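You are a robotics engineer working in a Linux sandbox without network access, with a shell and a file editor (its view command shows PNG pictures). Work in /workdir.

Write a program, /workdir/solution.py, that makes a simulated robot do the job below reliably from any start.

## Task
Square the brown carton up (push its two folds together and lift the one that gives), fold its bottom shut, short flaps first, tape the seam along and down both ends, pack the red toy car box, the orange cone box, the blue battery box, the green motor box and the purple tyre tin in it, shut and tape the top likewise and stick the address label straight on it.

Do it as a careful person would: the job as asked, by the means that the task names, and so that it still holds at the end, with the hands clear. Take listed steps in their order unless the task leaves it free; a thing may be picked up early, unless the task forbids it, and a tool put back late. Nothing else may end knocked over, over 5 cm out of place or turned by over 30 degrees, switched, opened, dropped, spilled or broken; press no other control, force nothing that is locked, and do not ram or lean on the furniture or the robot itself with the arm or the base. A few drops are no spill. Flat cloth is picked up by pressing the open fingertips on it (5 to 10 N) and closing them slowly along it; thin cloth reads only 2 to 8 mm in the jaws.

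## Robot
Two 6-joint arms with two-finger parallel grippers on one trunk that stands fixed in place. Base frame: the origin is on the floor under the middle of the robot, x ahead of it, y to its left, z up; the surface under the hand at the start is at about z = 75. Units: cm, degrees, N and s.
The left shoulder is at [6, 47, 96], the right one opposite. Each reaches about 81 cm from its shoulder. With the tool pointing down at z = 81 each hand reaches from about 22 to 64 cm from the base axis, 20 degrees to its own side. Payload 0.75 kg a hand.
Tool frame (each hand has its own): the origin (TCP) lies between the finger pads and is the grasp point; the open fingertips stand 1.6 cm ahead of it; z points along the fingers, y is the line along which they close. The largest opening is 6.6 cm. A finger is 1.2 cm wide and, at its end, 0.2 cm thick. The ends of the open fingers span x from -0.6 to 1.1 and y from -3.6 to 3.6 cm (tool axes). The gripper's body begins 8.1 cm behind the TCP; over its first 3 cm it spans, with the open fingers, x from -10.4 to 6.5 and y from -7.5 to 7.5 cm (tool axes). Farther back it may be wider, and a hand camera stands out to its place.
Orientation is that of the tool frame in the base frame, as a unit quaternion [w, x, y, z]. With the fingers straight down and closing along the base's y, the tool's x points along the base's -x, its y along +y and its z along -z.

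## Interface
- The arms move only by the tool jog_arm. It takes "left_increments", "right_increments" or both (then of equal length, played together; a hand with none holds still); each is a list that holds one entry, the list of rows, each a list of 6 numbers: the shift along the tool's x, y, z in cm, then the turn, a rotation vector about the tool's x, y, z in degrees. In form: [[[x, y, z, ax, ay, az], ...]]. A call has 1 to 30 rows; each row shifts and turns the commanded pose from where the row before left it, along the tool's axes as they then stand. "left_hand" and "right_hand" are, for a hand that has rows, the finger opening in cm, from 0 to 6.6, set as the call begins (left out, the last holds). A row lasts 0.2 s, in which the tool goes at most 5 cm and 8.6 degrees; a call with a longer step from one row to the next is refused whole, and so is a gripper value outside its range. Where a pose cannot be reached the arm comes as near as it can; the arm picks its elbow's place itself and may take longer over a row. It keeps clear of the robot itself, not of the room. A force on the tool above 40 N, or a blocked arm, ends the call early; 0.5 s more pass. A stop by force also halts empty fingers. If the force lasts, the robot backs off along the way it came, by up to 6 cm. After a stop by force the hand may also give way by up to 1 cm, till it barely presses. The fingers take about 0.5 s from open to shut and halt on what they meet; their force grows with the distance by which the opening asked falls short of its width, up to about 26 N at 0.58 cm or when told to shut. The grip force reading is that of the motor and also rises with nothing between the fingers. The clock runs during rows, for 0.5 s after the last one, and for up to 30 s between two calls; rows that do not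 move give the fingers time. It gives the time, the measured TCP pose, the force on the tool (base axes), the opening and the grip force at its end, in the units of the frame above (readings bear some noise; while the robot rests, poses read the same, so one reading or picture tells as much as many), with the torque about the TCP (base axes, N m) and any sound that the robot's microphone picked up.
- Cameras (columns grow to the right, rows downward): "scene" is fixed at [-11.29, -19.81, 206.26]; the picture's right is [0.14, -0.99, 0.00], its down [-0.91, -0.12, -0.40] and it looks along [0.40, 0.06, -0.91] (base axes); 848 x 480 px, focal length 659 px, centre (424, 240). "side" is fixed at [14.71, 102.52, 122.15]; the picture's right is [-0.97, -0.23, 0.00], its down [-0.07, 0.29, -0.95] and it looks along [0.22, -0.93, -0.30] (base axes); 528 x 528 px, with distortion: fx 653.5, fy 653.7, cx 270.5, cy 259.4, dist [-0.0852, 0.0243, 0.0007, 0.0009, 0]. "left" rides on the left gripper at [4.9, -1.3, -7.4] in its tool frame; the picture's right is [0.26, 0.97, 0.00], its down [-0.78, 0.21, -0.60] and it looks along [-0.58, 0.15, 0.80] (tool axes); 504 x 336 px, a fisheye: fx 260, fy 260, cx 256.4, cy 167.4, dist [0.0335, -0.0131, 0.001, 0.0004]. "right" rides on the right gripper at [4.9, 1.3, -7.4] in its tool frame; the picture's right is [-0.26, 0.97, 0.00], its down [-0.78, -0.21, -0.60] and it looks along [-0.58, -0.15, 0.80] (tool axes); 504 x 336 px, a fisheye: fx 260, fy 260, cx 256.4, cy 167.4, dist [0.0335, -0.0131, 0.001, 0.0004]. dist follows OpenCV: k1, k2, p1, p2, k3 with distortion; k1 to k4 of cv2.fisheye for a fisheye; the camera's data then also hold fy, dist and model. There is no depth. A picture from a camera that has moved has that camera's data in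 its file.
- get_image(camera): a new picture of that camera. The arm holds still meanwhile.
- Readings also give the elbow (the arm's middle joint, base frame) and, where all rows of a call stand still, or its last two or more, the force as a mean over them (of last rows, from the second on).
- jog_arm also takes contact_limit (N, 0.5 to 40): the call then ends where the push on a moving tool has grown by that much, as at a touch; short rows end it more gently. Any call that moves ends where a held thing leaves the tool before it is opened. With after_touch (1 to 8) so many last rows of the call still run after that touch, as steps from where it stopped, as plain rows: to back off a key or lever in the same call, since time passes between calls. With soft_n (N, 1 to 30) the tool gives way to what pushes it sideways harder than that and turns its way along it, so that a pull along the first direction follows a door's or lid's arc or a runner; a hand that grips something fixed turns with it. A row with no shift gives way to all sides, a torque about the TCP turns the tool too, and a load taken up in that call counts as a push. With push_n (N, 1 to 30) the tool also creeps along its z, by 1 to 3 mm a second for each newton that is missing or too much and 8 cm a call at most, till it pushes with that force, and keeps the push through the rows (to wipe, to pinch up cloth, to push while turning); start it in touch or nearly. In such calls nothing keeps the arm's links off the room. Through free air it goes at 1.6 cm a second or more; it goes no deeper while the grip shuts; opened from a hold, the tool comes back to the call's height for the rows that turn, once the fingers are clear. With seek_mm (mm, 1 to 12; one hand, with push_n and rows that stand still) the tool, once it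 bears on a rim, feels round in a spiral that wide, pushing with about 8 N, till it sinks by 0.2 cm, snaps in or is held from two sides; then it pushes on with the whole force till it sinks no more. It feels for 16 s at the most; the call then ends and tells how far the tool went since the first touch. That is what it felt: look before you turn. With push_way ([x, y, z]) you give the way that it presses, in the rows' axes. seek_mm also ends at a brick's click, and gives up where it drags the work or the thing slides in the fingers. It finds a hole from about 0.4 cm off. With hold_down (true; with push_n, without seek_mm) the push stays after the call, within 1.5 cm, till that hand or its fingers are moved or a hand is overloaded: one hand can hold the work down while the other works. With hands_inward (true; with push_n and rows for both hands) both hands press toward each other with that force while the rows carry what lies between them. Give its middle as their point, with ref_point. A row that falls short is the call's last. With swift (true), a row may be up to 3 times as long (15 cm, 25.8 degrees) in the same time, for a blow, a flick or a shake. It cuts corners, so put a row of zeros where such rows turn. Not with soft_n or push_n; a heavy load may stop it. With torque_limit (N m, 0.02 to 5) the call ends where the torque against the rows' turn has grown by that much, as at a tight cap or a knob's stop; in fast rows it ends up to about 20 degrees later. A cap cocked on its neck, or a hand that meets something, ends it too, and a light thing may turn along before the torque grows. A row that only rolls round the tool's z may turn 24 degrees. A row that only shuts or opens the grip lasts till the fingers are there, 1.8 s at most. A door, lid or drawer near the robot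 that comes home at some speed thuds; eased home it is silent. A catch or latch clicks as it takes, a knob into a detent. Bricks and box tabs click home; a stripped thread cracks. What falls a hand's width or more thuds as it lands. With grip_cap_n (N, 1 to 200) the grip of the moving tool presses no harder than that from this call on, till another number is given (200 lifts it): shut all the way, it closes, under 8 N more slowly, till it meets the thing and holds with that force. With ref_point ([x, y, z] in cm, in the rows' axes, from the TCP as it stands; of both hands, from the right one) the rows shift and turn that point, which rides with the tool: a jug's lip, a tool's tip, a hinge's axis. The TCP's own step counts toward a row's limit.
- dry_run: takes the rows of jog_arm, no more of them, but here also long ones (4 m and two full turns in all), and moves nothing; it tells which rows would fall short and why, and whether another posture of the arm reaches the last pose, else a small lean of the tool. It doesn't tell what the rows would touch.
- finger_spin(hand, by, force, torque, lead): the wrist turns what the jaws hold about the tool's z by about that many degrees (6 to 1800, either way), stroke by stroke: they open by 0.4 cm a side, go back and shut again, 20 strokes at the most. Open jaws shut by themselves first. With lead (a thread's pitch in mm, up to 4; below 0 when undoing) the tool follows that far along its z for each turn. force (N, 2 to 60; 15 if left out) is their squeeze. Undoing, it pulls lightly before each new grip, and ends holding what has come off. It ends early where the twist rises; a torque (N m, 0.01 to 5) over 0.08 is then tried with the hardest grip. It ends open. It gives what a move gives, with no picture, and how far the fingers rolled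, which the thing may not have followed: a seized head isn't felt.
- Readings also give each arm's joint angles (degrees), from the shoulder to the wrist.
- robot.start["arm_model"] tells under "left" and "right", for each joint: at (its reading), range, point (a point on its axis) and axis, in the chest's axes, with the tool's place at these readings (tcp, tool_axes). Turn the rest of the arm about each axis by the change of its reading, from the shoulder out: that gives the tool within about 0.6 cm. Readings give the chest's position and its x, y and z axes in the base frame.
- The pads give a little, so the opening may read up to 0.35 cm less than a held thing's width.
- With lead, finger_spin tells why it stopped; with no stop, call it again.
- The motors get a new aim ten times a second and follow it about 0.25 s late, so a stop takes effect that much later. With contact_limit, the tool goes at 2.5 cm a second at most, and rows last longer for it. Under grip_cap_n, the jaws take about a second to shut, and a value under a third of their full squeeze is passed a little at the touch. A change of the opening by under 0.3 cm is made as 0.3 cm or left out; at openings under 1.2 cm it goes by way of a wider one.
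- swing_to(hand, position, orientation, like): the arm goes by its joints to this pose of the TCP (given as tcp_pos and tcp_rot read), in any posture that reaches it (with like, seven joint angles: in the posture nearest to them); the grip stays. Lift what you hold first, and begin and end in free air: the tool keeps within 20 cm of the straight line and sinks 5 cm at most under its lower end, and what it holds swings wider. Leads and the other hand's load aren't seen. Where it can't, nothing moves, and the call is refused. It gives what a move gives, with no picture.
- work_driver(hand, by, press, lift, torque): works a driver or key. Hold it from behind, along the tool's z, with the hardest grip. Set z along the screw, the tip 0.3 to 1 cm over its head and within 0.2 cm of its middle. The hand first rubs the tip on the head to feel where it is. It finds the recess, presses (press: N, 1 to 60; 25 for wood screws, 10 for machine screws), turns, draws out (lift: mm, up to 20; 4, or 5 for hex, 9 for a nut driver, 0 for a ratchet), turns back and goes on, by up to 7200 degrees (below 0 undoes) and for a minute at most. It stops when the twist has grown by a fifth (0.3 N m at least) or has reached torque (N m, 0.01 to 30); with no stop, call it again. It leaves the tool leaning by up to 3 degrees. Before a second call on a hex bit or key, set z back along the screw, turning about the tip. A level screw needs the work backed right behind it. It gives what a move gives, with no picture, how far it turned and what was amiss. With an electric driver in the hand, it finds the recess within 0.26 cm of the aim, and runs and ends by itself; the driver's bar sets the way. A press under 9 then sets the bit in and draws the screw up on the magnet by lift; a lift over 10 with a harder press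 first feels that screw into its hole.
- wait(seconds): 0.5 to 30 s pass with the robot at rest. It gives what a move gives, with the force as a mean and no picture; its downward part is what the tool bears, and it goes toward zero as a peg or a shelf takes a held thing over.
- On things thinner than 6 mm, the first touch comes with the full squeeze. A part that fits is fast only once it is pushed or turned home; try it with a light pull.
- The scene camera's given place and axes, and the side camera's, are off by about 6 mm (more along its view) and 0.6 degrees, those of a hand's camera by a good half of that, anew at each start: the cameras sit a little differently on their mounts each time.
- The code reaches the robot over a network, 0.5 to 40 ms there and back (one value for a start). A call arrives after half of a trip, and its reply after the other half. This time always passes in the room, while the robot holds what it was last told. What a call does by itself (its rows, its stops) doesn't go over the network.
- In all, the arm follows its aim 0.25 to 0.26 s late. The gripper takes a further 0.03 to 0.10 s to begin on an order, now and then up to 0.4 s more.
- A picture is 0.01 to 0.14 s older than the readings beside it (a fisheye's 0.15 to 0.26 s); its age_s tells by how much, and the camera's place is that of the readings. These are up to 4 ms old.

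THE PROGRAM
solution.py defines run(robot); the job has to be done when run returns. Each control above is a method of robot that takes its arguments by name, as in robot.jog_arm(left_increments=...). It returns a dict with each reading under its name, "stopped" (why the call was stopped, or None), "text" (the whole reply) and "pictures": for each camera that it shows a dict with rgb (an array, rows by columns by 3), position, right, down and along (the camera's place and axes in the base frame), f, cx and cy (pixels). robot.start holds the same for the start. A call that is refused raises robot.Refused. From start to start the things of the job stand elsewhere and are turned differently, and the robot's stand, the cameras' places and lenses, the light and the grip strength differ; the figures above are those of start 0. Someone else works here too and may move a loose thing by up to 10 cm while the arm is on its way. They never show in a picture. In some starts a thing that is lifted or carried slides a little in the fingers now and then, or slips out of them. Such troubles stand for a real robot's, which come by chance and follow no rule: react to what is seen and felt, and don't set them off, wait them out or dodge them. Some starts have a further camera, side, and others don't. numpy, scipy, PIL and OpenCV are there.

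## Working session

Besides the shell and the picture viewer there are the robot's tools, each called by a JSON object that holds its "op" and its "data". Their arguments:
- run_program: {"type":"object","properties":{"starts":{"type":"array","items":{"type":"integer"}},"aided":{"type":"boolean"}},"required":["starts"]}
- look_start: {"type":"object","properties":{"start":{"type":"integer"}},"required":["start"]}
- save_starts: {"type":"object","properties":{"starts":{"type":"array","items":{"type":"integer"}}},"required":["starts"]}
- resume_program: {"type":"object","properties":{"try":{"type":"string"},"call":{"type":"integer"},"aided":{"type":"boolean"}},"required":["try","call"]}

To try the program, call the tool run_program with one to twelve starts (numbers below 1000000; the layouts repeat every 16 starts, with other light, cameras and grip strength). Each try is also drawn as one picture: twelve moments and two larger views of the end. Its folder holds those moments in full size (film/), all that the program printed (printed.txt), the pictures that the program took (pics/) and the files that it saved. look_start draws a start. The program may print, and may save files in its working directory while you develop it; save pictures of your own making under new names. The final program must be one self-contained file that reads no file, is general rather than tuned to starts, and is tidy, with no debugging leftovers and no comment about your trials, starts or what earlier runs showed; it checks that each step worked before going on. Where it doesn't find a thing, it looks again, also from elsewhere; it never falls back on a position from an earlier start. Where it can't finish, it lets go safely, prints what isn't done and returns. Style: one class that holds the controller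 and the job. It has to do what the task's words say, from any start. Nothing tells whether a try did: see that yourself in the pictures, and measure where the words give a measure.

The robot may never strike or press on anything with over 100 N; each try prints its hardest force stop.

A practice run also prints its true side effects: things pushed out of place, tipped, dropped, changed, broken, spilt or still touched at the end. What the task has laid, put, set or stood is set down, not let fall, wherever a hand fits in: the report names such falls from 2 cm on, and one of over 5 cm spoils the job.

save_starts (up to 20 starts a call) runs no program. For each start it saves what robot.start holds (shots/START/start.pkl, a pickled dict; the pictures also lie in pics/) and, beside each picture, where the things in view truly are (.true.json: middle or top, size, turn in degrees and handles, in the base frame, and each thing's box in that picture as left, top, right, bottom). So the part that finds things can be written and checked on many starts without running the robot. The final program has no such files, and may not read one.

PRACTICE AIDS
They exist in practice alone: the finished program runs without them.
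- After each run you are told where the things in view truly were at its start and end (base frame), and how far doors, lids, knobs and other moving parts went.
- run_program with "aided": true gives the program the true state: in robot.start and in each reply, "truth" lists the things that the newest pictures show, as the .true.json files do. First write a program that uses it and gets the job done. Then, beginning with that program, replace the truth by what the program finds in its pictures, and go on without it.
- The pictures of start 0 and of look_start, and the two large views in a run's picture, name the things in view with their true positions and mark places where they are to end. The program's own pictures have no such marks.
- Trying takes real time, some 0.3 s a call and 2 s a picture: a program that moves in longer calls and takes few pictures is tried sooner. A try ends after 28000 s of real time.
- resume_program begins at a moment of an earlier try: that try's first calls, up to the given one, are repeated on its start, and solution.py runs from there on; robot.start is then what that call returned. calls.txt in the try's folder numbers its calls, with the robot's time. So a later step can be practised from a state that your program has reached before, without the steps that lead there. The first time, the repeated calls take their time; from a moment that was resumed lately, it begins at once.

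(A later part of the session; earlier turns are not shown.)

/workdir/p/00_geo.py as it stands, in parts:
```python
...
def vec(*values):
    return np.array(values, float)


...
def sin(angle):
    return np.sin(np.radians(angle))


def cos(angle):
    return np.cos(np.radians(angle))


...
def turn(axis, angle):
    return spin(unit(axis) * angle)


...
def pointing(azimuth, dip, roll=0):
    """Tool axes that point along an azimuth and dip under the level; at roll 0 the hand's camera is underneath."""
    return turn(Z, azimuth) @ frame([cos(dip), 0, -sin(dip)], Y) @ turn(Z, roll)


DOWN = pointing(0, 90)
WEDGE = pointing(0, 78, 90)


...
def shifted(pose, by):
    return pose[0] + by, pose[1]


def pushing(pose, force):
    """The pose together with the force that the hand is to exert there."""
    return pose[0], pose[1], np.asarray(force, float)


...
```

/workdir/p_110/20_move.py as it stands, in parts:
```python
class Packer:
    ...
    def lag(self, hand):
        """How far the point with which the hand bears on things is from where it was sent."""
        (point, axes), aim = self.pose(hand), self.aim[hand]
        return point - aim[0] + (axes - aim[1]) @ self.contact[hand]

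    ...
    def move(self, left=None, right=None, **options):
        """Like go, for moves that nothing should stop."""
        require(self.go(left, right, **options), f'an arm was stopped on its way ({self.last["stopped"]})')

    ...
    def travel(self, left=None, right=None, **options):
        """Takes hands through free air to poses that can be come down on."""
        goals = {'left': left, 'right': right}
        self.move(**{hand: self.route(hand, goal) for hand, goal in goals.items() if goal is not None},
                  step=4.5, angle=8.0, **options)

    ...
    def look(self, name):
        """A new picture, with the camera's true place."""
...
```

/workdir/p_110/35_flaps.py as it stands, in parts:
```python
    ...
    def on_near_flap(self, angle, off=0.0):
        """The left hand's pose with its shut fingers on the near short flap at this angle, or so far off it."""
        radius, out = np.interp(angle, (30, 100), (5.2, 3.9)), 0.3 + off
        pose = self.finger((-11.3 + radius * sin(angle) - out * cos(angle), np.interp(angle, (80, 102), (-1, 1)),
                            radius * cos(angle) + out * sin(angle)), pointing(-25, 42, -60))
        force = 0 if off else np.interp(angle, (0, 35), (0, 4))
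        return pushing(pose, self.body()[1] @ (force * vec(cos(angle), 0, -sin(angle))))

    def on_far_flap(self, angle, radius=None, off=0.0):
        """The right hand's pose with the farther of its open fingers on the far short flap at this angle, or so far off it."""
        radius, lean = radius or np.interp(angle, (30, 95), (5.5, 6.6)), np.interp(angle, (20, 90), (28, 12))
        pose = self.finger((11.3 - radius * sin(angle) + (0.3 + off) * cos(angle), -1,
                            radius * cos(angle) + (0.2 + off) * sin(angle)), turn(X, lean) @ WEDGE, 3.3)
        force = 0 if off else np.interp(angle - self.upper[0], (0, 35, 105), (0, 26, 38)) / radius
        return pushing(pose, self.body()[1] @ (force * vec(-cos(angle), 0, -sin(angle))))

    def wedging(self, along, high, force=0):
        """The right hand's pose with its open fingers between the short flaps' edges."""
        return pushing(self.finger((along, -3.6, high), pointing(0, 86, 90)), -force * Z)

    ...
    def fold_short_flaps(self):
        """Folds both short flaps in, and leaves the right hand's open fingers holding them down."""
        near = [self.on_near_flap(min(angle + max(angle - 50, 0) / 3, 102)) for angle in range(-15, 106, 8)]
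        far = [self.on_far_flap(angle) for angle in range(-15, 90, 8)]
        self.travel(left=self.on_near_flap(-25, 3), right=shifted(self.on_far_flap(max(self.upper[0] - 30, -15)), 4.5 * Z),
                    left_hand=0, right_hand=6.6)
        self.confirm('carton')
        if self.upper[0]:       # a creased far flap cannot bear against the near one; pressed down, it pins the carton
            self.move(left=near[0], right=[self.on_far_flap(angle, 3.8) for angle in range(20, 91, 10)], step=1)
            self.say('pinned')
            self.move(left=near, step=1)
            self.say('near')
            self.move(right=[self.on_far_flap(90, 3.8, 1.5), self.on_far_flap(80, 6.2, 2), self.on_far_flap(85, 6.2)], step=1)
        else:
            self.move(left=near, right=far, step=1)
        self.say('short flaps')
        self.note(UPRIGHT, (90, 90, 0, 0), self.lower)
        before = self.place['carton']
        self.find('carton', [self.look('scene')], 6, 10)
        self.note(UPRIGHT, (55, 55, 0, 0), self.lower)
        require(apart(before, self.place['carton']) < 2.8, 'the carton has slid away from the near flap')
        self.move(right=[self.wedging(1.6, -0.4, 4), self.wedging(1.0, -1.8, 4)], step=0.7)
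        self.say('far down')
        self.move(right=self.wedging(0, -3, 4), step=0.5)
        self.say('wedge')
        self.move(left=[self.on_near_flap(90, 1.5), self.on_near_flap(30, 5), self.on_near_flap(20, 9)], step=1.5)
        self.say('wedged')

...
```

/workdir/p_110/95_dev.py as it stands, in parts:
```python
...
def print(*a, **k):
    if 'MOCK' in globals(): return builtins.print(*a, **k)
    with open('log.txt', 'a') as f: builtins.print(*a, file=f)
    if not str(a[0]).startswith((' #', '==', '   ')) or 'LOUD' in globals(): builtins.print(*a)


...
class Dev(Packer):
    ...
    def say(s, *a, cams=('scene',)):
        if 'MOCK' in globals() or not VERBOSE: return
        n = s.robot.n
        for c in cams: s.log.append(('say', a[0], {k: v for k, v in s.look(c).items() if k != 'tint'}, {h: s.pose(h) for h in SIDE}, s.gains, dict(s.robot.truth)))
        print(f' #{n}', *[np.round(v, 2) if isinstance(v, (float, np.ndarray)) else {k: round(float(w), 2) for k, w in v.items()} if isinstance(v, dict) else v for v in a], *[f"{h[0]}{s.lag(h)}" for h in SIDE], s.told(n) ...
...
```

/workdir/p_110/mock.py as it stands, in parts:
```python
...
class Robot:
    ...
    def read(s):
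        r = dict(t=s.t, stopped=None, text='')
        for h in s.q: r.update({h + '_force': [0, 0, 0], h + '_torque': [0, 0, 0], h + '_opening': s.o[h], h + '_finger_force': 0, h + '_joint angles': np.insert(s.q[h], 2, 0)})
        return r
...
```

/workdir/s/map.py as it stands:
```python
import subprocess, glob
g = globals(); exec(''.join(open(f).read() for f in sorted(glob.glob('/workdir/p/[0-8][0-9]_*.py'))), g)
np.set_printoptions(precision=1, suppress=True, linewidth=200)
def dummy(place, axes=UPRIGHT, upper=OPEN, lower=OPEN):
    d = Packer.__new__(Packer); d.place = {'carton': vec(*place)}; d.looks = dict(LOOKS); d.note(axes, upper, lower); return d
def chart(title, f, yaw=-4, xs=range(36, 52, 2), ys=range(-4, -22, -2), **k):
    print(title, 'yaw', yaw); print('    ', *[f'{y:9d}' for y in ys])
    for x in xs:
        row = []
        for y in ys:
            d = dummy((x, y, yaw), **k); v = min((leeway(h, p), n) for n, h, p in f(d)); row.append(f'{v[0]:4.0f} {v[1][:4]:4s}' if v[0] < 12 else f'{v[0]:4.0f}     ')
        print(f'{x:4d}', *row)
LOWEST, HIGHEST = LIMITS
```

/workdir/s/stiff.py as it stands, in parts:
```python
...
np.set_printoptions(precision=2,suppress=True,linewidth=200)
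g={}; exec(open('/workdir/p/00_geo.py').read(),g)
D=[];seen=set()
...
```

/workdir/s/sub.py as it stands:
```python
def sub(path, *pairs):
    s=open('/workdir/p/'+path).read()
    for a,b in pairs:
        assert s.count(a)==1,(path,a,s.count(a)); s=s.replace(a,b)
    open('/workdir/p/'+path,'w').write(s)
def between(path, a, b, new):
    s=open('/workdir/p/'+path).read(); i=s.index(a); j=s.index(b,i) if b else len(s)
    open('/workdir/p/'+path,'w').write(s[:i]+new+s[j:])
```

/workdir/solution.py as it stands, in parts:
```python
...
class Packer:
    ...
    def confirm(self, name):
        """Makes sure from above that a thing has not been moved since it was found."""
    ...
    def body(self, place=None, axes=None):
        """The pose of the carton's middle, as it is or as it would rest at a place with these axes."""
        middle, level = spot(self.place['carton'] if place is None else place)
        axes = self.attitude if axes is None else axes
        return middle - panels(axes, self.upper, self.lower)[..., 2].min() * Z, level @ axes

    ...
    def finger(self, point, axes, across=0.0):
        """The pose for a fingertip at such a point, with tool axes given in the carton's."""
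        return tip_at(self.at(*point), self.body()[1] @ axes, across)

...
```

```bash
cd /workdir && cat s/r s/l s/k; echo; s/r 111_start9 '.' 70 190
```

```text
#!/bin/bash
# r RUN PATTERN [n]: short log lines
grep -E "$2" runs/$1*/log.txt | sed -E 's/ [a-z][a-z]=[-0-9]*//g; s/ t90//; s/^runs.[0-9]*_start//; s/.log.txt//' | cut -c1-${4:-220} | head -${3:-40}
#!/bin/bash
# l RUN FROM TO [WIDTH]: log lines, short
sed -n "${2:-1},${3:-999}p" /workdir/runs/$1*/log.txt | sed -E 's/ (bb|fb|lb|rb|lt|rt|bt|ft)=90//g; s/ [lr]w=(8[7-9]|9[0-2])//g; s/  +/ /g; s/\[ /[/g; s/ \]/]/g; s/-0\. /0 /g; s/ t90//; s/, /,/g; s/ l\[[-0. 123]*\]//; s/ r\[[-0. 123]*\]//; s/stopped in row//' | cut -c1-${4:-170}
#!/bin/bash
# k RUN FROM TO: short log without carton and left lag
s/l "$1" ${2:-1} ${3:-999} 220 | sed -E 's/ C\[[^]]*\] -?[0-9.]+//; s/ l\[[^]]*\]//' | cut -c1-${4:-150}

== 0 finding the things #40 t=82
 #44 found tape gun [ 55.7 -43.2 -16. ] 0.2 
 #44 found carton [ 51.  -14.3   0.2] 0.3 C[50.8, -7.2, 75.2] -90.0 t0
 #52 found tape gun [ 55.7 -43.2 -16. ] 0.0 
 #52 found carton [ 44.5 -15.9  -0.1] 6.6 C[44.5, -8.8, 75.2] -91.0 t0
 #62 at folds {'left': 0.03, 'right': 0.14} 0.69 37.34 l[0.  0.  0.3] r[ 0.3 -0.5  0.1] C[44.3, -8.1, 75.3] -91.0 t0 
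 #65 pushed -1.69 l[0.6 0.9 0.3] r[ 0.8 -1.5  0.4] C[44.6, -8.0, 75.3] -90.0 t0 
 #68 arc l[ 0.2  0.6 -0.4] r[ 0.8 -0.3  1.3] C[44.3, -7.6, 75.2] -89.0 t0 
 #71 held l[-0.2 -0.1 -0.1] r[ 0.   0.2 -0.3] C[44.3, -7.6, 75.2] -89.0 t0 
 #75 flap l[-0.3 -0.1 -0.2] r[ 0.1  0.2 -0.2] C[44.4, -7.5, 75.2] -89.0 t0 
 #84 found carton [44.6 -7.9  0.5] 0.3 C[44.5, -7.4, 75.2] -90.0 t1
 #84 square [44.6 -7.7  0.9 86.2] 1838.1819 0.9770586 l[ 0.  -0.1  0.3] r[-0.1  0.1 -0.1]  
== 1 squaring the carton up #84 t=163
 #87 confirm 0.52 13.357056 l[ 0.2 -0.1  0.6] r[ 0.1 -0.1  0.2]  
 #89 taken 0.26 l[ 0.2 -0.1  0.7] r[ 0.1  0.1 -0. ] C[44.5, -7.3, 75.2] -89.0 t1 
 #92 carried 0.26 l[ 0.2 -0.1  0.9] r[0.  0.  0.1] C[42.6, -4.9, 87.7] 174.0 
 #101 guises [  41.2  -11.9   -6.8 1638.8] [ 41.3  -8.5  -5.  859.5] l[-0.   0.1 -0.1] r[-0.1  0.  -0. ]  
 #101 found carton [ 41.2 -11.9  -6.7] 0.0 C[42.6, -4.8, 87.6] 174.0
 #101 square [ 41.2 -11.9  -5.4  84. ] 1665.3291 0.98029023 l[-0.   0.1 -0.1] r[-0.1  0.  -0. ]  
== 2 standing it up #101 t=196
 #103 confirm 0.58 6.901352 l[-0.2  0.   0.4] r[ 0.2 -0.1  0.3]  
 #104 pinned l[ 0.2 -0.2  0.1] r[ 0.  -0.1 -0.5] C[42.6, -4.3, 87.6] 171.0 
 #106 near l[-0.2  0.5 -1.4] r[-0.  -0.2 -0.8] C[46.5, -5.1, 87.6] 172.0 
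 #108 short flaps l[-0.2  0.5 -1.3] r[0.  0.2 0.8] C[46.4, -4.9, 87.8] 172.0 
 #110 found carton [ 45.2 -12.2  -6.9] 4.0 C[46.4, -4.8, 87.8] 173.0
While folding its bottom shut: the carton has slid away from the near flap
 #124 found carton [ 45.3 -12.1  -7.5] 0.1 C[46.6, -4.9, 87.6] 173.0
 #124 square [ 45.2 -12.1  -6.4  85. ] 1704.4272 0.97611994 l[ 0.3 -0.3  0.5] r[0.1 0.2 0.1]  
 #126 confirm 0.43 3.4618607 l[-0.1  0.   0.4] r[-0.   0.1  0.2]  
 #127 pinned l[-0.  -0.1 -0.1] r[-0.1 -0.1 -0.5] C[46.6, -4.8, 87.6] 172.0 
 #129 near l[-0.2  0.3 -1.3] r[-0.1 -0.3 -0.8] C[50.5, -5.4, 87.6] 172.0 
 #131 short flaps l[-0.3  0.4 -1.3] r[0.1 0.  0.8] C[50.5, -5.3, 87.8] 172.0 
 #133 found carton [ 49.1 -12.5  -7.3] 4.0 C[50.5, -5.3, 87.8] 172.0
While folding its bottom shut: the carton has slid away from the near flap
 #147 found carton [ 49.2 -12.5  -8.3] 0.0 C[50.6, -5.4, 87.6] 172.0
 #147 square [ 49.1 -12.5  -7.4  85.4] 1730.3662 0.97852373 l[ 0.4 -0.1  0.3] r[ 0.2 -0.3  0.3]  
 #149 confirm 0.2 1.9108429 l[ 0.6 -0.   0.3] r[-0.1  0.   0.2]  
 #151 taken 0.26 l[ 0.6 -0.   0.3] r[-0.1 -0.1 -0.2] C[50.6, -5.5, 87.8] 172.0 
 #153 carried 0.26 l[ 0.6 -0.   0.3] r[ 0.1  0.  -0.1] C[42.3, -4.8, 87.7] 175.0 t89 
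 #162 guises [  41.2  -12.1   -6.3 1687.3] [  41.2  -12.1   -6.3 1687.3] l[-0.1  0.1 -0.2] r[-0.1  0.1  0.1]  
 #162 found carton [ 41.1 -12.1  -5.9] 0.0 C[42.3, -4.9, 87.6] 175.0
 #162 square [ 41.  -12.2  -4.7  85.6] 1700.6592 0.9740191 l[-0.1  0.1 -0.2] r[-0.1  0.1  0.1]  
 #164 confirm 0.38 3.7382126 l[-0.2 -0.   0.2] r[ 0.  -0.1  0.4]  
 #165 pinned l[ 0.2 -0.1  0.3] r[-0.1 -0.2 -0.5] C[42.2, -4.9, 87.6] 174.0 
 #167 near l[-0.2  0.4 -1.3] r[-0.1 -0.2 -0.9] C[46.4, -5.3, 87.6] 173.0 
 #169 short flaps l[-0.1  0.4 -1.3] r[-0.   0.2  0.8] C[46.5, -5.0, 87.7] 173.0 
 #171 found carton [ 45.4 -12.3  -6.3] 4.3 C[46.5, -5.0, 87.7] 173.0
While folding its bottom shut: the carton has slid away from the near flap
FAIL folding its bottom shut 171
```

```bash
cd /workdir && for s in 0 1 2 4 6 12 15; do echo "--- $s"; s/r 111_start$s 'pinned l|near l|short flaps|square|far down|While fold' 14 170; done
```

```text
--- 0
 #89 square [ 42.5 -16.8  -0.2  86.5] 1880.7249 0.98002803 l[ 0.  -0.1  0.3] r[0.1 0.  0.2]  
 #106 square [ 41.1 -16.3  -5.6  83.3] 1698.3405 0.9738601 l[-0. -0. -0.] r[ 0.  -0.1 -0. ]  
 #110 pinned l[0.  0.1 0.2] r[ 0.1 -0.3 -0.5] C[43.1, -8.2, 87.6] 172.0 
 #112 near l[-0.1 -0.1  0.5] r[ 0.1 -0.2 -0.5] C[43.1, -8.1, 87.6] 172.0 
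 #114 short flaps l[-0.1 -0.1  0.5] r[ 0.  -0.2 -0.5] C[43.1, -8.1, 87.6] 171.0 
 #117 far down l[-0.1 -0.1  0.6] r[ 0.1 -0.3 -0.3] C[43.0, -8.5, 87.6] 169.0 
 #137 square [ 40.6 -16.2 -10.5  86.5] 1760.6523 0.96726894 l[-0.2  0.2  0.1] r[-0.  -0.1 -0. ]  
 #149 square [ 40.6 -16.1 -10.2  87.5] 1740.2249 0.9743129 l[ 0.  -0.   0.6] r[ 0.  -0.  -0.1]  
 #226 square [ 40.6 -16.1 -10.2  88. ] 1306.5902 0.9688765 l[ 0.1 -0.2  0.2] r[0.2 0.3 0.3]  
 #287 square [ 40.6 -16.1 -10.6  88. ] 1302.28 0.97160333 l[ 0.1 -0.1  0.1] r[0.3 0.  0.5]  
 #336 square [ 40.6 -16.1 -10.7  87.8] 1316.516 0.9716837 l[-0.   0.1 -0. ] r[-0.  -0.1  0.1]  
 #367 square [ 40.6 -16.1 -10.7  88.2] 1320.1008 0.9705837 l[0.4 0.3 0.2] r[-0.1  0.   0.1]  
 #416 square [ 40.6 -16.1 -10.3  87.8] 1294.6079 0.97056794 l[ 0.  -0.   0.1] r[0.1 0.1 0.2]  
 #457 square [ 40.6 -16.1 -10.4  88.1] 1305.2817 0.9699784 l[0.3 0.1 0.4] r[0.1 0.  0.1]  
--- 1
1: #85 square [43.2 -5.   0.6 85.5] 1871.0966 0.9854619 l[0.2 0.  0.5] r[-0.2 -0.1 -0. ]  
1: #102 square [ 41.  -11.9  -5.3  83.3] 1657.9371 0.9835446 l[ 0.1 -0.2 -0.1] r[-0.3  0.  -0. ]  
1: #105 pinned l[-0.  -0.2  0.1] r[ 0.1  0.2 -0.2] C[42.7, -3.5, 87.6] 171.0 
1: #107 near l[-0.2 -0.1  0.7] r[ 0.   0.2 -0.5] C[43.0, -3.2, 87.6] 170.0 
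1: #109 short flaps l[-0.2 -0.   0.8] r[-0.1 -0.  -0.3] C[43.0, -3.1, 87.6] 170.0 
1: #112 far down l[-0.1  0.   0.7] r[ 0.2 -0.1 -0.2] C[43.0, -3.5, 87.6] 169.0 
1: #132 square [ 40.7 -11.2 -12.9  87. ] 1696.7012 0.98500645 l[-0.3  0.2 -0.2] r[ 0.1 -0.2 -0. ]  
1: #145 square [ 40.8 -11.1 -12.9  88.8] 1599.0797 0.9892253 l[ 0.1 -0.   0.1] r[ 0.1 -0.2  0.1]  
1: #222 square [ 40.8 -11.  -12.7  88.7] 1220.135 0.9855547 l[0. 0. 0.] r[-0.1  0.1 -0.1]  
1: #272 square [ 40.8 -11.  -13.   88.7] 1218.9015 0.9876932 l[-0.1  0.1 -0.1] r[-0.1 -0.   0.1]  
1: #304 square [ 41.  -11.1   1.3  91.1] 1279.5483 0.9887933 l[-0.1  0.1 -0. ] r[-0.  -0.1 -0.2]  
1: #321 square [ 39.1 -19.3  -0.2  91.2] 1150.6847 0.9857879 l[ 0.3 -0.3  0.3] r[-0. -0. -0.]  
1: #351 square [ 39.1 -19.3  -0.1  91. ] 1163.6707 0.9872239 l[0.  0.  0.1] r[0.1 0.1 0.3]  
1: #411 square [ 39.1 -19.4  -0.5  91.2] 1157.415 0.9902368 l[-0.   0.1  0. ] r[-0.1  0.2  0.1]  
--- 2
 #169 square [42.7 -1.3  0.1 85.9] 1798.4603 0.97567624 l[ 0.1 -0.1 -0. ] r[-0.2 -0.1 -0.2]  
 #186 square [ 38.7 -11.9  -5.1  82.6] 1682.1465 0.97882324 l[-0.4 -0.   0.2] r[-0.3 -0.  -0.1]  
 #190 pinned l[ 0.1  0.2 -0.2] r[-0.1 -0.2 -0.4] C[40.1, -3.9, 87.6] 171.0 
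 #192 near l[ 0.  -0.2  0.9] r[-0.2  0.  -0.5] C[40.5, -3.2, 87.6] 168.0 
 #194 short flaps l[-0.1 -0.2  0.8] r[-0.2 -0.1 -0.4] C[40.6, -3.0, 87.6] 169.0 
 #197 far down l[-0.  -0.2  0.9] r[-0.1 -0.2 -0.2] C[40.5, -3.5, 87.6] 168.0 
 #217 square [ 38.  -11.2 -12.9  87.3] 1742.9819 0.9718334 l[-0.2  0.2  0.1] r[ 0.1 -0.  -0.1]  
 #230 square [ 38.1 -11.1 -13.5  87.9] 1672.667 0.9742678 l[-0.1  0.   0. ] r[ 0.2 -0.   0. ]  
 #307 square [ 37.9 -11.2 -13.6  88.5] 1259.008 0.9790715 l[-0.2  0.2 -0.2] r[-0.1  0.1 -0. ]  
 #368 square [ 38.  -11.1 -13.2  88.6] 1264.0312 0.9830687 l[ 0.1  0.  -0.1] r[-0.1  0.1  0.1]  
 #400 square [ 38.3 -11.4  -0.9  92. ] 1329.0347 0.9836646 l[-0.   0.1 -0.1] r[-0.   0.  -0.1]  
 #417 square [ 36.2 -18.7   0.2  91.4] 1395.7611 0.9728405 l[-0.1 -0.1 -0.1] r[-0.2  0.2 -0.3]  
 #447 square [ 36.2 -18.7   0.2  91.8] 1400.6107 0.97511184 l[ 0.1  0.1 -0. ] r[-0.1 -0.2  0. ]  
 #507 square [ 36.2 -18.8   0.3  91.2] 1337.3945 0.9754762 l[ 0.1  0.2 -0. ] r[ 0.2 -0.1 -0. ]  
--- 4
 #85 square [42.2 -5.8  1.7 86.8] 1896.438 0.9776593 l[0.1 0.1 0.1] r[-0.3  0.1 -0.3]  
 #102 square [ 41.3 -12.1  -5.2  83.6] 1774.831 0.97218835 l[ 0.  -0.   0.1] r[ 0.   0.1 -0.1]  
 #105 pinned l[-0. -0. -0.] r[-0.1 -0.  -0.6] C[42.9, -4.1, 87.6] 172.0 
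 #107 near l[-0.2  0.4 -1.4] r[-0.2 -0.  -1.2] C[46.7, -5.1, 87.6] 175.0 
 #109 short flaps l[-0.2  0.4 -1.4] r[-0.1  0.3  0.6] C[46.7, -4.9, 87.8] 176.0 
While folding its bottom shut: the carton has slid away from the near flap
 #125 square [ 45.6 -12.7  -4.6  86.4] 1818.8851 0.9719566 l[ 0.2 -0.   0.1] r[-0.  -0.1  0.3]  
 #140 square [ 41.2 -12.1  -4.9  86.6] 1803.1285 0.9716917 l[ 0.1  0.2 -0.1] r[-0.2  0.2  0.1]  
 #143 pinned l[ 0.2 -0.   0.1] r[ 0.  -0.1 -0.5] C[42.5, -4.4, 87.6] 174.0 
 #145 near l[-0.4  0.3 -1.5] r[-0.  -0.1 -0.7] C[46.2, -5.1, 87.6] 176.0 
 #147 short flaps l[-0.4  0.3 -1.5] r[0.2 0.1 0.5] C[46.1, -4.7, 87.7] 177.0 
While folding its bottom shut: the carton has slid away from the near flap
 #163 square [ 45.2 -12.5  -2.8  86.3] 1847.3286 0.97120595 l[ 0.5 -0.   0.4] r[0.2 0.3 0. ]  
 #166 pinned l[ 0.1 -0.1 -0. ] r[-0.  -0.4 -0.4] C[46.1, -4.7, 87.6] 176.0 
--- 6
 #84 square [42.5 -8.3  0.7 85.7] 1965.3867 0.99107385 l[ 0.1 -0.   0.2] r[-0.2  0.1 -0.1]  
 #101 square [ 41.2 -12.2  -5.3  83.7] 1801.4294 0.9852702 l[ 0.1 -0.1 -0. ] r[-0.1 -0.   0. ]  
 #104 pinned l[ 0.  -0.2  0. ] r[ 0.  -0.1 -0.4] C[42.7, -4.2, 87.6] 171.0 
 #106 near l[-0.2 -0.1  0.6] r[ 0.  -0.  -0.5] C[42.9, -3.8, 87.6] 169.0 
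 #108 short flaps l[-0.2 -0.   0.5] r[ 0.  -0.1 -0.4] C[42.9, -3.7, 87.6] 170.0 
 #111 far down l[-0.2 -0.   0.5] r[ 0.1 -0.1 -0.2] C[42.8, -4.3, 87.6] 167.0 
 #131 square [ 41.1 -11.8 -12.4  87. ] 1803.0725 0.98458815 l[ 0.   0.1 -0.1] r[-0.2 -0.1  0. ]  
 #143 square [ 41.1 -11.8 -12.2  88.2] 1765.6531 0.9926443 l[-0.   0.   0.1] r[ 0.  -0.3  0.1]  
 #182 square [ 41.5  -9.8 -15.4  87.2] 1655.6875 0.97238904 l[ 0.5 -0.1  0.3] r[ 0.   0.1 -0.2]  
 #259 square [ 41.6  -9.7 -15.2  87.7] 1313.0803 0.98558384 l[ 0.1  0.1 -0.1] r[ 0.2 -0.1  0.2]  
 #320 square [ 41.6  -9.5 -15.2  87.7] 1320.6971 0.98541486 l[ 0.1  0.1 -0. ] r[ 0.1 -0.2  0.2]  
 #381 square [ 41.5  -9.6 -15.1  87.7] 1311.164 0.98458356 l[0.1 0.  0. ] r[ 0.1 -0.1  0.2]  
 #412 square [ 41.6  -9.6 -15.1  87.2] 1322.2817 0.98815405 l[ 0.1 -0.  -0.1] r[ 0.1  0.1 -0.1]  
 #462 square [ 41.6  -9.6 -15.   87.8] 1311.2935 0.9852798 l[-0.   0.1  0. ] r[ 0.2 -0.1  0.3]  
--- 12
 #85 square [48.5 -9.6 -3.2 82.9] 1845.289 0.9877652 l[0.1 0.2 0. ] r[-0.1  0.2 -0. ]  
 #102 square [ 43.8 -11.9  -4.5  81.9] 1599.8618 0.9796471 l[-0.1 -0.   0.1] r[-0.   0.2  0.1]  
 #105 pinned l[-0.1 -0.1 -0.1] r[ 0.4 -0.1  1.5] C[45.2, -4.6, 87.6] 175.0 
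 #107 near l[-0.3 -0.6  1.3] r[-0.   0.1 -0.4] C[45.8, -3.3, 87.6] 167.0 
 #109 short flaps l[-0.4 -0.5  1.1] r[-0.1 -0.2 -0.4] C[45.8, -3.2, 87.6] 167.0 
 #112 far down l[-0.4 -0.5  1.2] r[ 0.1 -0.2  0.1] C[45.8, -3.4, 87.6] 166.0 
 #132 square [ 43.3 -11.  -15.6  87. ] 1638.6792 0.96841687 l[-0.1  0.   0.1] r[-0.1 -0.2  0.1]  
 #146 square [ 43.1 -10.9 -15.5  88.2] 1619.1549 0.97259945 l[-0.2 -0.  -0. ] r[-0.1 -0.1 -0. ]  
--- 15
 #89 square [ 42.5 -17.7   1.9  85.9] 1912.0361 0.98870236 l[0.2 0.1 0.2] r[-0.1  0.1  0.1]  
 #106 square [ 41.  -15.6  -5.3  84.5] 1884.3474 0.9800071 l[-0.1  0.1 -0.1] r[-0.2 -0.   0. ]  
 #109 pinned l[ 0.1 -0.   0.2] r[-0.1 -0.2 -0.6] C[42.8, -7.5, 87.6] 172.0 
 #111 near l[-0.3  0.2 -1.6] r[ 0.  -0.3 -0.8] C[46.1, -8.3, 87.6] 175.0 
 #113 short flaps l[-0.3  0.3 -1.5] r[ 0.1 -0.   0.8] C[46.1, -8.1, 87.7] 176.0 
While folding its bottom shut: the carton has slid away from the near flap
 #129 square [ 44.7 -15.9  -4.4  86.4] 1914.2319 0.97856593 l[0.4 0.3 0.4] r[ 0.2 -0.1 -0. ]  
 #133 pinned l[ 0.1 -0.1  0.1] r[-0.  -0.1 -0.6] C[46.2, -8.0, 87.6] 175.0 
 #135 near l[-0.4  0.2 -1.6] r[ 0.  -0.1 -0.8] C[49.7, -8.4, 87.6] 176.0 
 #137 short flaps l[-0.1  0.3 -1.5] r[0.2 0.1 0.7] C[49.9, -8.4, 87.7] 176.0 
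While folding its bottom shut: the carton has slid away from the near flap
While folding its bottom shut: an arm was stopped on its way (stopped in row 20 (left hand): the arm was blocked (hand on the other arm); the commanded pose is now the me
```

```bash
cd /workdir && for s in 9 15 4 0 1 2 6 12; do echo "--- $s"; grep -E ' (pinned l|near l|short flaps)' runs/111_start$s/log.txt | grep -E 'lw=' | head -3 | sed -E 's/  +/ /g' | cut -c1-170; done; cat s/g7.py; cat s/g6.py
```

```text
--- 9
 #104 pinned l[ 0.2 -0.2 0.1] r[ 0. -0.1 -0.5] C[42.6, -4.3, 87.6] 171.0 t90 fb=-1 lb=98 lw=87 rw=87 
 #106 near l[-0.2 0.5 -1.4] r[-0. -0.2 -0.8] C[46.5, -5.1, 87.6] 172.0 t90 fb=-1 lb=96 lw=87 rb=1 rw=87 
 #108 short flaps l[-0.2 0.5 -1.3] r[0. 0.2 0.8] C[46.4, -4.9, 87.8] 172.0 t90 fb=-1 lb=79 lw=87 rb=3 rw=87 
--- 15
 #109 pinned l[ 0.1 -0. 0.2] r[-0.1 -0.2 -0.6] C[42.8, -7.5, 87.6] 172.0 t90 fb=-2 lb=96 lw=87 rw=87 
 #111 near l[-0.3 0.2 -1.6] r[ 0. -0.3 -0.8] C[46.1, -8.3, 87.6] 175.0 t90 fb=-1 lb=95 lw=87 rb=2 rw=87 
 #113 short flaps l[-0.3 0.3 -1.5] r[ 0.1 -0. 0.8] C[46.1, -8.1, 87.7] 176.0 t90 fb=-1 lb=66 lw=87 rb=2 rw=87 
--- 4
 #105 pinned l[-0. -0. -0.] r[-0.1 -0. -0.6] C[42.9, -4.1, 87.6] 172.0 t90 fb=-1 lb=98 lw=87 rw=87 
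 #107 near l[-0.2 0.4 -1.4] r[-0.2 -0. -1.2] C[46.7, -5.1, 87.6] 175.0 t90 fb=-1 lb=86 lw=87 rb=1 rw=87 
 #109 short flaps l[-0.2 0.4 -1.4] r[-0.1 0.3 0.6] C[46.7, -4.9, 87.8] 176.0 t90 fb=-1 lb=67 lw=87 rb=1 rw=87 
--- 0
 #110 pinned l[0. 0.1 0.2] r[ 0.1 -0.3 -0.5] C[43.1, -8.2, 87.6] 172.0 t90 fb=-1 lb=96 lw=87 rw=87 
 #112 near l[-0.1 -0.1 0.5] r[ 0.1 -0.2 -0.5] C[43.1, -8.1, 87.6] 172.0 t90 fb=-1 lb=96 lw=88 rb=97 rw=88 
 #114 short flaps l[-0.1 -0.1 0.5] r[ 0. -0.2 -0.5] C[43.1, -8.1, 87.6] 171.0 t90 fb=-1 lb=89 lw=87 rb=98 rw=87 
--- 1
 #105 pinned l[-0. -0.2 0.1] r[ 0.1 0.2 -0.2] C[42.7, -3.5, 87.6] 171.0 t90 fb=-1 lb=93 lw=87 rw=87 
 #107 near l[-0.2 -0.1 0.7] r[ 0. 0.2 -0.5] C[43.0, -3.2, 87.6] 170.0 t90 fb=-1 lb=97 lw=88 rb=94 rw=88 
 #109 short flaps l[-0.2 -0. 0.8] r[-0.1 -0. -0.3] C[43.0, -3.1, 87.6] 170.0 t90 fb=-1 lb=87 lw=87 rb=94 rw=87 
--- 2
 #190 pinned l[ 0.1 0.2 -0.2] r[-0.1 -0.2 -0.4] C[40.1, -3.9, 87.6] 171.0 t90 fb=-1 lb=95 lt=1 lw=87 rw=87 
 #192 near l[ 0. -0.2 0.9] r[-0.2 0. -0.5] C[40.5, -3.2, 87.6] 168.0 t90 fb=-1 lb=97 lw=89 rb=91 rw=89 
 #194 short flaps l[-0.1 -0.2 0.8] r[-0.2 -0.1 -0.4] C[40.6, -3.0, 87.6] 169.0 t90 fb=-1 lb=89 lw=87 rb=92 rw=87 
--- 6
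 #104 pinned l[ 0. -0.2 0. ] r[ 0. -0.1 -0.4] C[42.7, -4.2, 87.6] 171.0 t90 fb=-1 lb=96 lw=88 rw=88 
 #106 near l[-0.2 -0.1 0.6] r[ 0. -0. -0.5] C[42.9, -3.8, 87.6] 169.0 t90 fb=-1 lb=98 lw=88 rb=96 rw=88 
 #108 short flaps l[-0.2 -0. 0.5] r[ 0. -0.1 -0.4] C[42.9, -3.7, 87.6] 170.0 t90 fb=-1 lb=88 lw=87 rb=96 rw=87 
--- 12
 #105 pinned l[-0.1 -0.1 -0.1] r[ 0.4 -0.1 1.5] C[45.2, -4.6, 87.6] 175.0 t90 fb=-10 lb=58 lw=82 rw=82 
 #107 near l[-0.3 -0.6 1.3] r[-0. 0.1 -0.4] C[45.8, -3.3, 87.6] 167.0 t90 fb=-1 lb=95 lw=88 rb=80 rw=88 
 #109 short flaps l[-0.4 -0.5 1.1] r[-0.1 -0.2 -0.4] C[45.8, -3.2, 87.6] 167.0 t90 fb=-1 lb=87 lw=87 rb=81 rw=87 
exec(open('/workdir/s/f.py').read())
import sys
x0,y0,x1,y1=map(int,sys.argv[3].split(',')); k=float(sys.argv[4])
ims=[cv2.putText(cv2.resize(bright(e[2]['rgb'])[y0:y1,x0:x1],None,fx=k,fy=k,interpolation=cv2.INTER_CUBIC),e[1],(3,14),0,.5,(0,255,255)) for run,e in logs(sys.argv[1]) if e[0]=='say' and e[2]['name']==sys.argv[2]]
ims=[ims[int(i)] for i in sys.argv[5:]] or ims
tile(ims,max(1,1400//ims[0].shape[1]))
exec(open('/workdir/s/f.py').read())
import sys
ims=[cv2.putText(bright(e[2]['rgb']).copy(),e[1],(3,14),0,.5,(0,255,255)) for run,e in logs(sys.argv[1]) if e[0]=='say' and e[2]['name']==sys.argv[2]]
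ims=[ims[int(i)] for i in sys.argv[3:]] or ims
tile(ims,3)
```

```bash
cd /workdir && cat p/x p/b; ls -t x | head -3; cat x/$(ls -t x | head -1) | head -30; ls runs/111_start9; sed -n 1,12p s/f.py | cut -c1-220
```

```text
#!/bin/bash
# x NAME [FROM CALL [STEP]] : build with an experiment appended
cd /workdir; n=$1; shift; p/b "$@"; cat x/$n.py >> solution.py
#!/bin/bash
# b [STEP] : build the dev solution
cd /workdir; cat p/[0-9][0-9]_*.py > solution.py; echo "VERBOSE = ${V:-1}" >> solution.py
[ -n "$1" ] && echo "STEP = $1" >> solution.py
python -m pyflakes solution.py 2>/dev/null | grep -v "STEP"; true
push.py
thr.py
slide.py
LOUD = 1
def roll(s, poses, way, n=3, still=10, step=1):
    way = s.body()[1] @ way
    s.move(right=poses[0], step=0.7, touching=['right']); s.say('  at', s.last['right_force'] @ way, s.last['right_torque'][1])
    s.move(right=[poses[0]] * still + poses[1:], step=step, touching=['right'], push_n=n, push_way=(way @ poses[0][1]).tolist())
    print('   ', s.last['text'][:s.last['text'].find('t:')][:300])
    s.say('  pushed', s.last['right_force'] @ way, s.last['right_torque'][1], s.opening('right'))
    s.aim['right'] = s.pose('right'); s.rebase('right')
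    s.move(right=shifted(s.aim['right'], -4 * way), step=1); s.say('  off')
def exp(s):
    s.hold_shut(); s.take_gun()
    s.travel(right=s.aloft(-60)); s.find('carton', [s.look('scene')], 4)
    s.travel(right=s.rolling(4, TOP + 3.5, 18, across=-20))
    s.move(right=[s.rolling(5, TOP + 3, 18, across=across) for across in (-12, 0)])
    roll(s, [s.rolling(along, TOP - 0.8, 18) for along in (5, 11.8)], -Z)
    s.hold_down(0, 5, 15)
    s.move(right=s.rolling(7.5, TOP + 2, 2))
    roll(s, [s.rolling(along, TOP - 0.8, 2) for along in (7, -11.8)], -Z)
    s.move(right=[s.rolling(along, TOP + 2, 10, across=-2) for along in (-10, 8)], step=2)
    s.hold_down(1, 0, 21)
    lean = max(range(0, 21, 4), key=lambda lean: min(leeway('right', s.rolling(WALL + 2, 0.8, lean)), 12))
    s.move(right=[s.rolling(WALL + 2, TOP + 2, 20), s.rolling(WALL + 2, -2, lean)], step=1.5)
    roll(s, [s.rolling(WALL - 5.5, high, lean - 12) for high in (-1.5, -4.3, 0.6)], -X, n=2, step=0.5)
    s.move(right=[s.rolling(WALL, TOP + 2.5, 20), s.rolling(4, TOP + 2.5, 15, across=-20)], step=2)
    s.travel(right=s.aloft(-60)); s.travel(right=s.aloft(130)); s.find('carton', [s.look('scene')], 4)
    aside = s.rolling(-WALL - 3, TOP + 4, 73, across=-8)
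    s.travel(right=aside)
    s.move(right=[s.rolling(-WALL - 2.5, 2, 73, across=1.8), s.rolling(-WALL - 2.5, -0.5, 73, across=1.8)], step=1.5); s.say('near')
    roll(s, [s.rolling(-WALL + 2.8, high, 73, across=1.8) for high in (-0.5, -1, 4.3)], X, n=2, step=0.4)
    s.move(right=aside); s.travel(right=s.aloft(130))
calls.txt
film
film.png
finds.pkl
log.txt
pics
printed.txt
solution.py
state_101.pkl
state_40.pkl
state_84.pkl
import pickle, time
exec(open('/workdir/s/map.py').read())
exec(open('/workdir/s/v.py').read().split("def bright")[1].join(["def bright", ""]).split("TOP =")[0])
def logs(pattern):
    for f in sorted(glob.glob(f'/workdir/runs/{pattern}/finds.pkl')):
        for e in pickle.load(open(f, 'rb')): yield f.split('/')[-2], e
def ready(views, gains):
    for v in views: v['tint'] = tint(v['rgb'], gains[v['name']])
    return views
def draw(seen, solids, colour=None, pad=25):
    im = bright(seen['rgb']) if colour is None else np.dstack([((likeness(seen, colour) + 1) * 127).astype('uint8')] * 3)
    P = pixel(seen, np.vstack(solids)); lo = np.maximum(P.min(0) - pad, 0).astype(int); hi = np.minimum(P.max(0) + pad, im.shape[1::-1]).astype(int)
```

```bash
cd /workdir && cat > x/near.py <<'EOF'
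LOUD = 1
LAST = 3
STEP = 3
def flaps(s, what):
    s.look('scene'); T = s.robot.truth; c = T['brown carton']
    print('   ', what, s.robot.n, c['centre'], c['yaw'], ' '.join(sorted(f"{n.split()[2][0]}{n.split()[3][0]}={t['now']:.1f}" for n, t in T.items() if n.startswith('brown') and 'now' in t and abs(t['now']) > .1)), s.lag('left'), s.lag('right'))
def PATCH(s):
    flaps(s, 'start')
    near = [s.on_near_flap(min(angle + max(angle - 50, 0) / 3, 102)) for angle in range(-15, 106, 8)]
    s.travel(left=s.on_near_flap(-25, 3), right=shifted(s.on_far_flap(max(s.upper[0] - 30, -15)), 4.5 * Z), left_hand=0, right_hand=6.6)
    s.move(left=near[0], right=[s.on_far_flap(angle, 3.8) for angle in range(20, 91, 10)], step=1)
    flaps(s, 'pinned')
    for i, pose in enumerate(near[1:9]):
        s.move(left=pose, step=1, touching=['left']); flaps(s, i)
    s.say('end', cams=('left', 'right'))
EOF
p/x near
```

```text
(no output)
```

{"op": "resume_program", "data": {"try": "111_start9", "call": 101, "aided": true}}

```text
start 9: the program ran to its end; ended at 216 s after 25 calls; force stops 0; side effects: parcel left bottom is still touched; parcel right bottom is still touched; picture: runs/112_start9/film.png
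truly, at the start (base frame, cm): brown carton middle [50.8, -7.2, 75.2], turned -90.0 degrees; red toy car box middle [52.7, 12.8, 77.2], turned 88.0 degrees; brown carton inside top [46.3, -7.2, 82.8], turned -90.0 degrees; orange cone box middle [45.3, 12.6, 77.0], turned 88.0 degrees; blue battery box middle [38.5, 16.1, 77.2], turned 88.0 degrees; green motor box middle [44.7, 23.9, 76.9], turned 88.0 degrees; purple tyre tin middle [52.7, 24.0, 77.2], turned 88.0 degrees; address label middle [63.9, 12.5, 82.5], turned -90.0 degrees; grey order tray middle [46.1, 17.8, 75.6], turned 88.0 degrees; brown carton left bottom flap middle [42.3, -3.7, 75.8], turned to 0.0 degrees (shut 90.0, open 0.0); brown carton front bottom flap middle [41.9, -7.2, 75.2], turned to 0.0 degrees (shut 90.0, open 0.0); brown carton back bottom flap middle [41.9, -22.2, 76.1], turned to 0.0 degrees (shut 90.0, open 0.0); brown carton left wall middle [50.8, -3.7, 75.8], turned to 2.0 degrees (shut 90.0, open 0.0); brown carton right bottom flap middle [42.3, -25.7, 75.4], turned to -0.0 degrees (shut 90.0, open 0.0); brown carton back wall middle [50.8, -22.2, 76.1], turned to 178.0 degrees (shut 90.0, open 0.0); label feeder middle [66.5, 12.5, 78.7], turned -90.0 degrees
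truly, at the end (base frame, cm): brown carton middle [45.9, -5.2, 87.6], turned 174.0 degrees; red toy car box middle [52.7, 12.8, 77.2], turned 88.0 degrees; brown carton inside top [45.0, -12.8, 92.1], turned 174.0 degrees; orange cone box middle [45.3, 12.6, 77.0], turned 88.0 degrees; blue battery box middle [38.5, 16.1, 77.2], turned 88.0 degrees; green motor box middle [44.7, 23.9, 76.9], turned 88.0 degrees; purple tyre tin middle [52.7, 24.0, 77.2], turned 88.0 degrees; address label middle [63.9, 12.5, 82.5], turned -90.0 degrees; brown carton right bottom flap middle [33.9, -11.6, 96.1], turned to 4.7 degrees (shut 90.0, open 0.0); brown carton left bottom flap middle [52.0, -13.5, 91.9], turned to 95.9 degrees (shut 90.0, open 0.0); brown carton back bottom flap middle [43.5, -20.4, 96.5], turned to -0.2 degrees (shut 90.0, open 0.0); brown carton back wall middle [43.5, -20.4, 87.6], turned to 92.6 degrees (shut 90.0, open 0.0); brown carton right wall middle [33.6, -11.6, 87.6], turned to 87.4 degrees (shut 90.0, open 0.0); brown carton front bottom flap middle [45.9, -5.1, 96.5], turned to -1.4 degrees (shut 90.0, open 0.0); brown carton left wall middle [55.8, -14.1, 87.6], turned to 87.4 degrees (shut 90.0, open 0.0); brown carton back top flap middle [43.5, -20.3, 78.8], turned to 1.2 degrees (shut 90.0, open 0.0)
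truly, parts that move: brown carton left bottom flap turns from 90 (shut) to 0 (open) degrees: 0 at the start, 0 to 98.2 on the way, 95.9 at the end; brown carton front bottom flap turns from 90 (shut) to 0 (open) degrees: 0 at the start, -2.6 to 0.1 on the way, -1.4 at the end; brown carton back bottom flap turns from 90 (shut) to 0 (open) degrees: 0 at the start, -2.9 to 1.3 on the way, -0.2 at the end; brown carton left wall turns from 90 (shut) to 0 (open) degrees: 2 at the start, 2 to 90.7 on the way, 87.4 at the end; brown carton right bottom flap turns from 90 (shut) to 0 (open) degrees: -0 at the start, -0 to 15.1 on the way, 4.7 at the end; brown carton back wall turns from 90 (shut) to 0 (open) degrees: 178 at the start, 89.4 to 178 on the way, 92.6 at the end; brown carton left top flap turns from 90 (shut) to 0 (open) degrees: 0 at the start, 0 to 0 on the way, 0 at the end; brown carton front top flap turns from 90 (shut) to 0 (open) degrees: 0 at the start, 0 to 0.6 on the way, 0.6 at the end
from 111_start9/state_101.pkl
    start 103 [42.6, -4.8, 87.6] 174.0 bb=-0.2 bt=-0.3 bw=95.6 fb=-2.6 ft=0.6 [-0.  0. -0.] [-0.1  0.  -0.1]
    pinned 106 [42.5, -4.4, 87.6] 171.0 bb=-0.2 bt=-0.3 bw=92.5 fb=-1.4 ft=0.6 lb=97.6 lw=87.5 rw=87.5 [ 0.  -0.2  0.1] [-0.  -0.2 -0.5]
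    0 108 [42.5, -4.4, 87.6] 171.0 bb=-0.2 bt=-0.3 bw=92.5 fb=-1.4 ft=0.6 lb=97.9 lw=87.5 rw=87.5 [-0.1 -0.   0. ] [-0.  -0.2 -0.5]
    1 110 [42.5, -4.4, 87.6] 171.0 bb=-0.2 bt=-0.3 bw=92.6 fb=-1.4 ft=0.6 lb=97.9 lw=87.4 rb=1.9 rw=87.4 [-0.2 -0.1 -0.1] [-0.  -0.2 -0.5]
    2 112 [42.6, -4.4, 87.6] 171.0 bb=-0.2 bt=-0.3 bw=92.6 fb=-1.4 ft=0.6 lb=97.9 lw=87.4 rb=7.7 rw=87.4 [-0.4 -0.  -0. ] [ 0.  -0.2 -0.5]
    3 114 [42.6, -4.4, 87.7] 171.0 bb=-0.2 bt=-0.3 bw=92.6 fb=-1.4 ft=0.6 lb=98.0 lw=87.4 rb=12.4 rw=87.4 [-0.5 -0.  -0.1] [ 0.1 -0.2 -0.5]
    4 116 [43.0, -4.5, 88.0] 171.0 bb=-0.2 bt=0.9 bw=92.6 fb=-1.4 ft=0.6 lb=98.2 lw=87.4 rb=15.1 rw=87.4 [-0.7 -0.2 -0. ] [ 0.1 -0.2 -0.5]
    5 118 [44.2, -5.1, 87.7] 175.0 bb=-0.2 bt=1.2 bw=92.6 fb=-1.4 ft=0.6 lb=96.1 lw=87.4 rb=8.7 rw=87.4 [-0.1  0.2 -0.4] [ 0.  -0.3 -0.7]
    6 120 [44.9, -5.1, 87.7] 174.0 bb=-0.2 bt=1.1 bw=92.6 fb=-1.4 ft=0.6 lb=96.1 lw=87.4 rb=7.7 rw=87.4 [-0.2  0.1 -0.6] [ 0.1 -0.2 -0.6]
    7 122 [45.6, -5.3, 87.6] 174.0 bb=-0.2 bt=1.2 bw=92.6 fb=-1.4 ft=0.6 lb=95.9 lw=87.4 rb=4.7 rw=87.4 [-0.2  0.2 -0.7] [ 0.  -0.2 -0.7]
 #122 end l[ 0.   0.2 -0.8] r[ 0.  -0.2 -0.7] C[45.9, -5.2, 87.6] 174.0 t90 bt=1 fb=-1 lb=96 lw=87 rb=5 rw=87 
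ALL DONE
```

```bash
cd /workdir && cat > /tmp/e.py <<'EOF'
exec(open('s/sub.py').read())
between('35_flaps.py', "    def on_far_flap(", "    def wedging(", '''    def on_far_flap(self, angle, off=0.0, astride=False):
        """The right hand's pose with the farther of its open fingers on the far short flap at this angle, or so far off it.

        Astride, it is the nearer finger, and the farther one ends up against the far wall.
        """
        radius = np.interp(angle, (102, 104), (4.9, 6.4)) if astride else np.interp(angle, (30, 95), (5.5, 6.6))
        lean, dip = np.interp(angle, (20, 90), (28, 12)), np.interp(angle * astride, (30, 100), (78, 90))
        pose = self.finger((11.3 - radius * sin(angle) + (0.3 + off) * cos(angle), -1, radius * cos(angle) + (0.2 + off) * sin(angle)),
                           turn(X, lean) @ pointing(0, dip, 90), -3.3 if astride else 3.3)
        force = 0 if off else np.interp(angle - self.upper[0], (0, 35, 105), (0, 26, 38)) / radius
        return pushing(pose, self.body()[1] @ (force * vec(-cos(angle), 0, -sin(angle))))

''')
between('35_flaps.py', "        far = [self.on_far_flap(angle) for", "        self.say('short flaps')", '''        creased = self.upper[0] > 0       # then the far flap cannot bear against the push on the near one
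        far = [self.on_far_flap(angle, astride=creased) for angle in ((*range(30, 103, 8), 104) if creased else range(-15, 90, 8))]
        self.travel(left=self.on_near_flap(-25, 3), right=shifted(far[0], 4.5 * Z), left_hand=0, right_hand=6.6)
        self.confirm('carton')
        if creased:
            self.move(left=near[0], right=far, step=1)
            self.say('pinned')
            self.move(left=near, step=1)
            self.say('near')
            self.move(right=[shifted(far[-1], 5 * Z), self.on_far_flap(70, 2), self.on_far_flap(75), self.on_far_flap(87)], step=1)
        else:
            self.move(left=near, right=far, step=1)
''')
sub('00_geo.py', ("WEDGE = pointing(0, 78, 90)\n", ""))
EOF
python /tmp/e.py; grep -n WEDGE p/*.py; p/b; echo "LAST = 4" >> solution.py; echo "TRIES = 1" >> solution.py; echo "LOUD = 1" >> solution.py; (N=10 python p/mock.py 12 2 2>&1 | tail -5)
```

```text
park           lim=((20.1,r,4,12),2) arms=((12.2,12),12) room=((14.3,l,12,tabl),2) speed=((-7.1,r,12),2)
1  the carton up lim=((6.5,l,5,964),2) arms=((8.0,961),2) room=((-0.3,r,927,tape),2) speed=((-10.0,l,1660),12)
2 standing it up lim=((28.3,r,4,1005),12) arms=((21.0,1005),12) room=((1.1,r,1001,plat),2) speed=((-11.3,r,1005),12)
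3 ts bottom shut lim=((17.1,l,4,1100),2) arms=((0.6,1100),2) room=((8.7,l,1120,plat),2) speed=((-11.0,l,1115),2)
time 177
```

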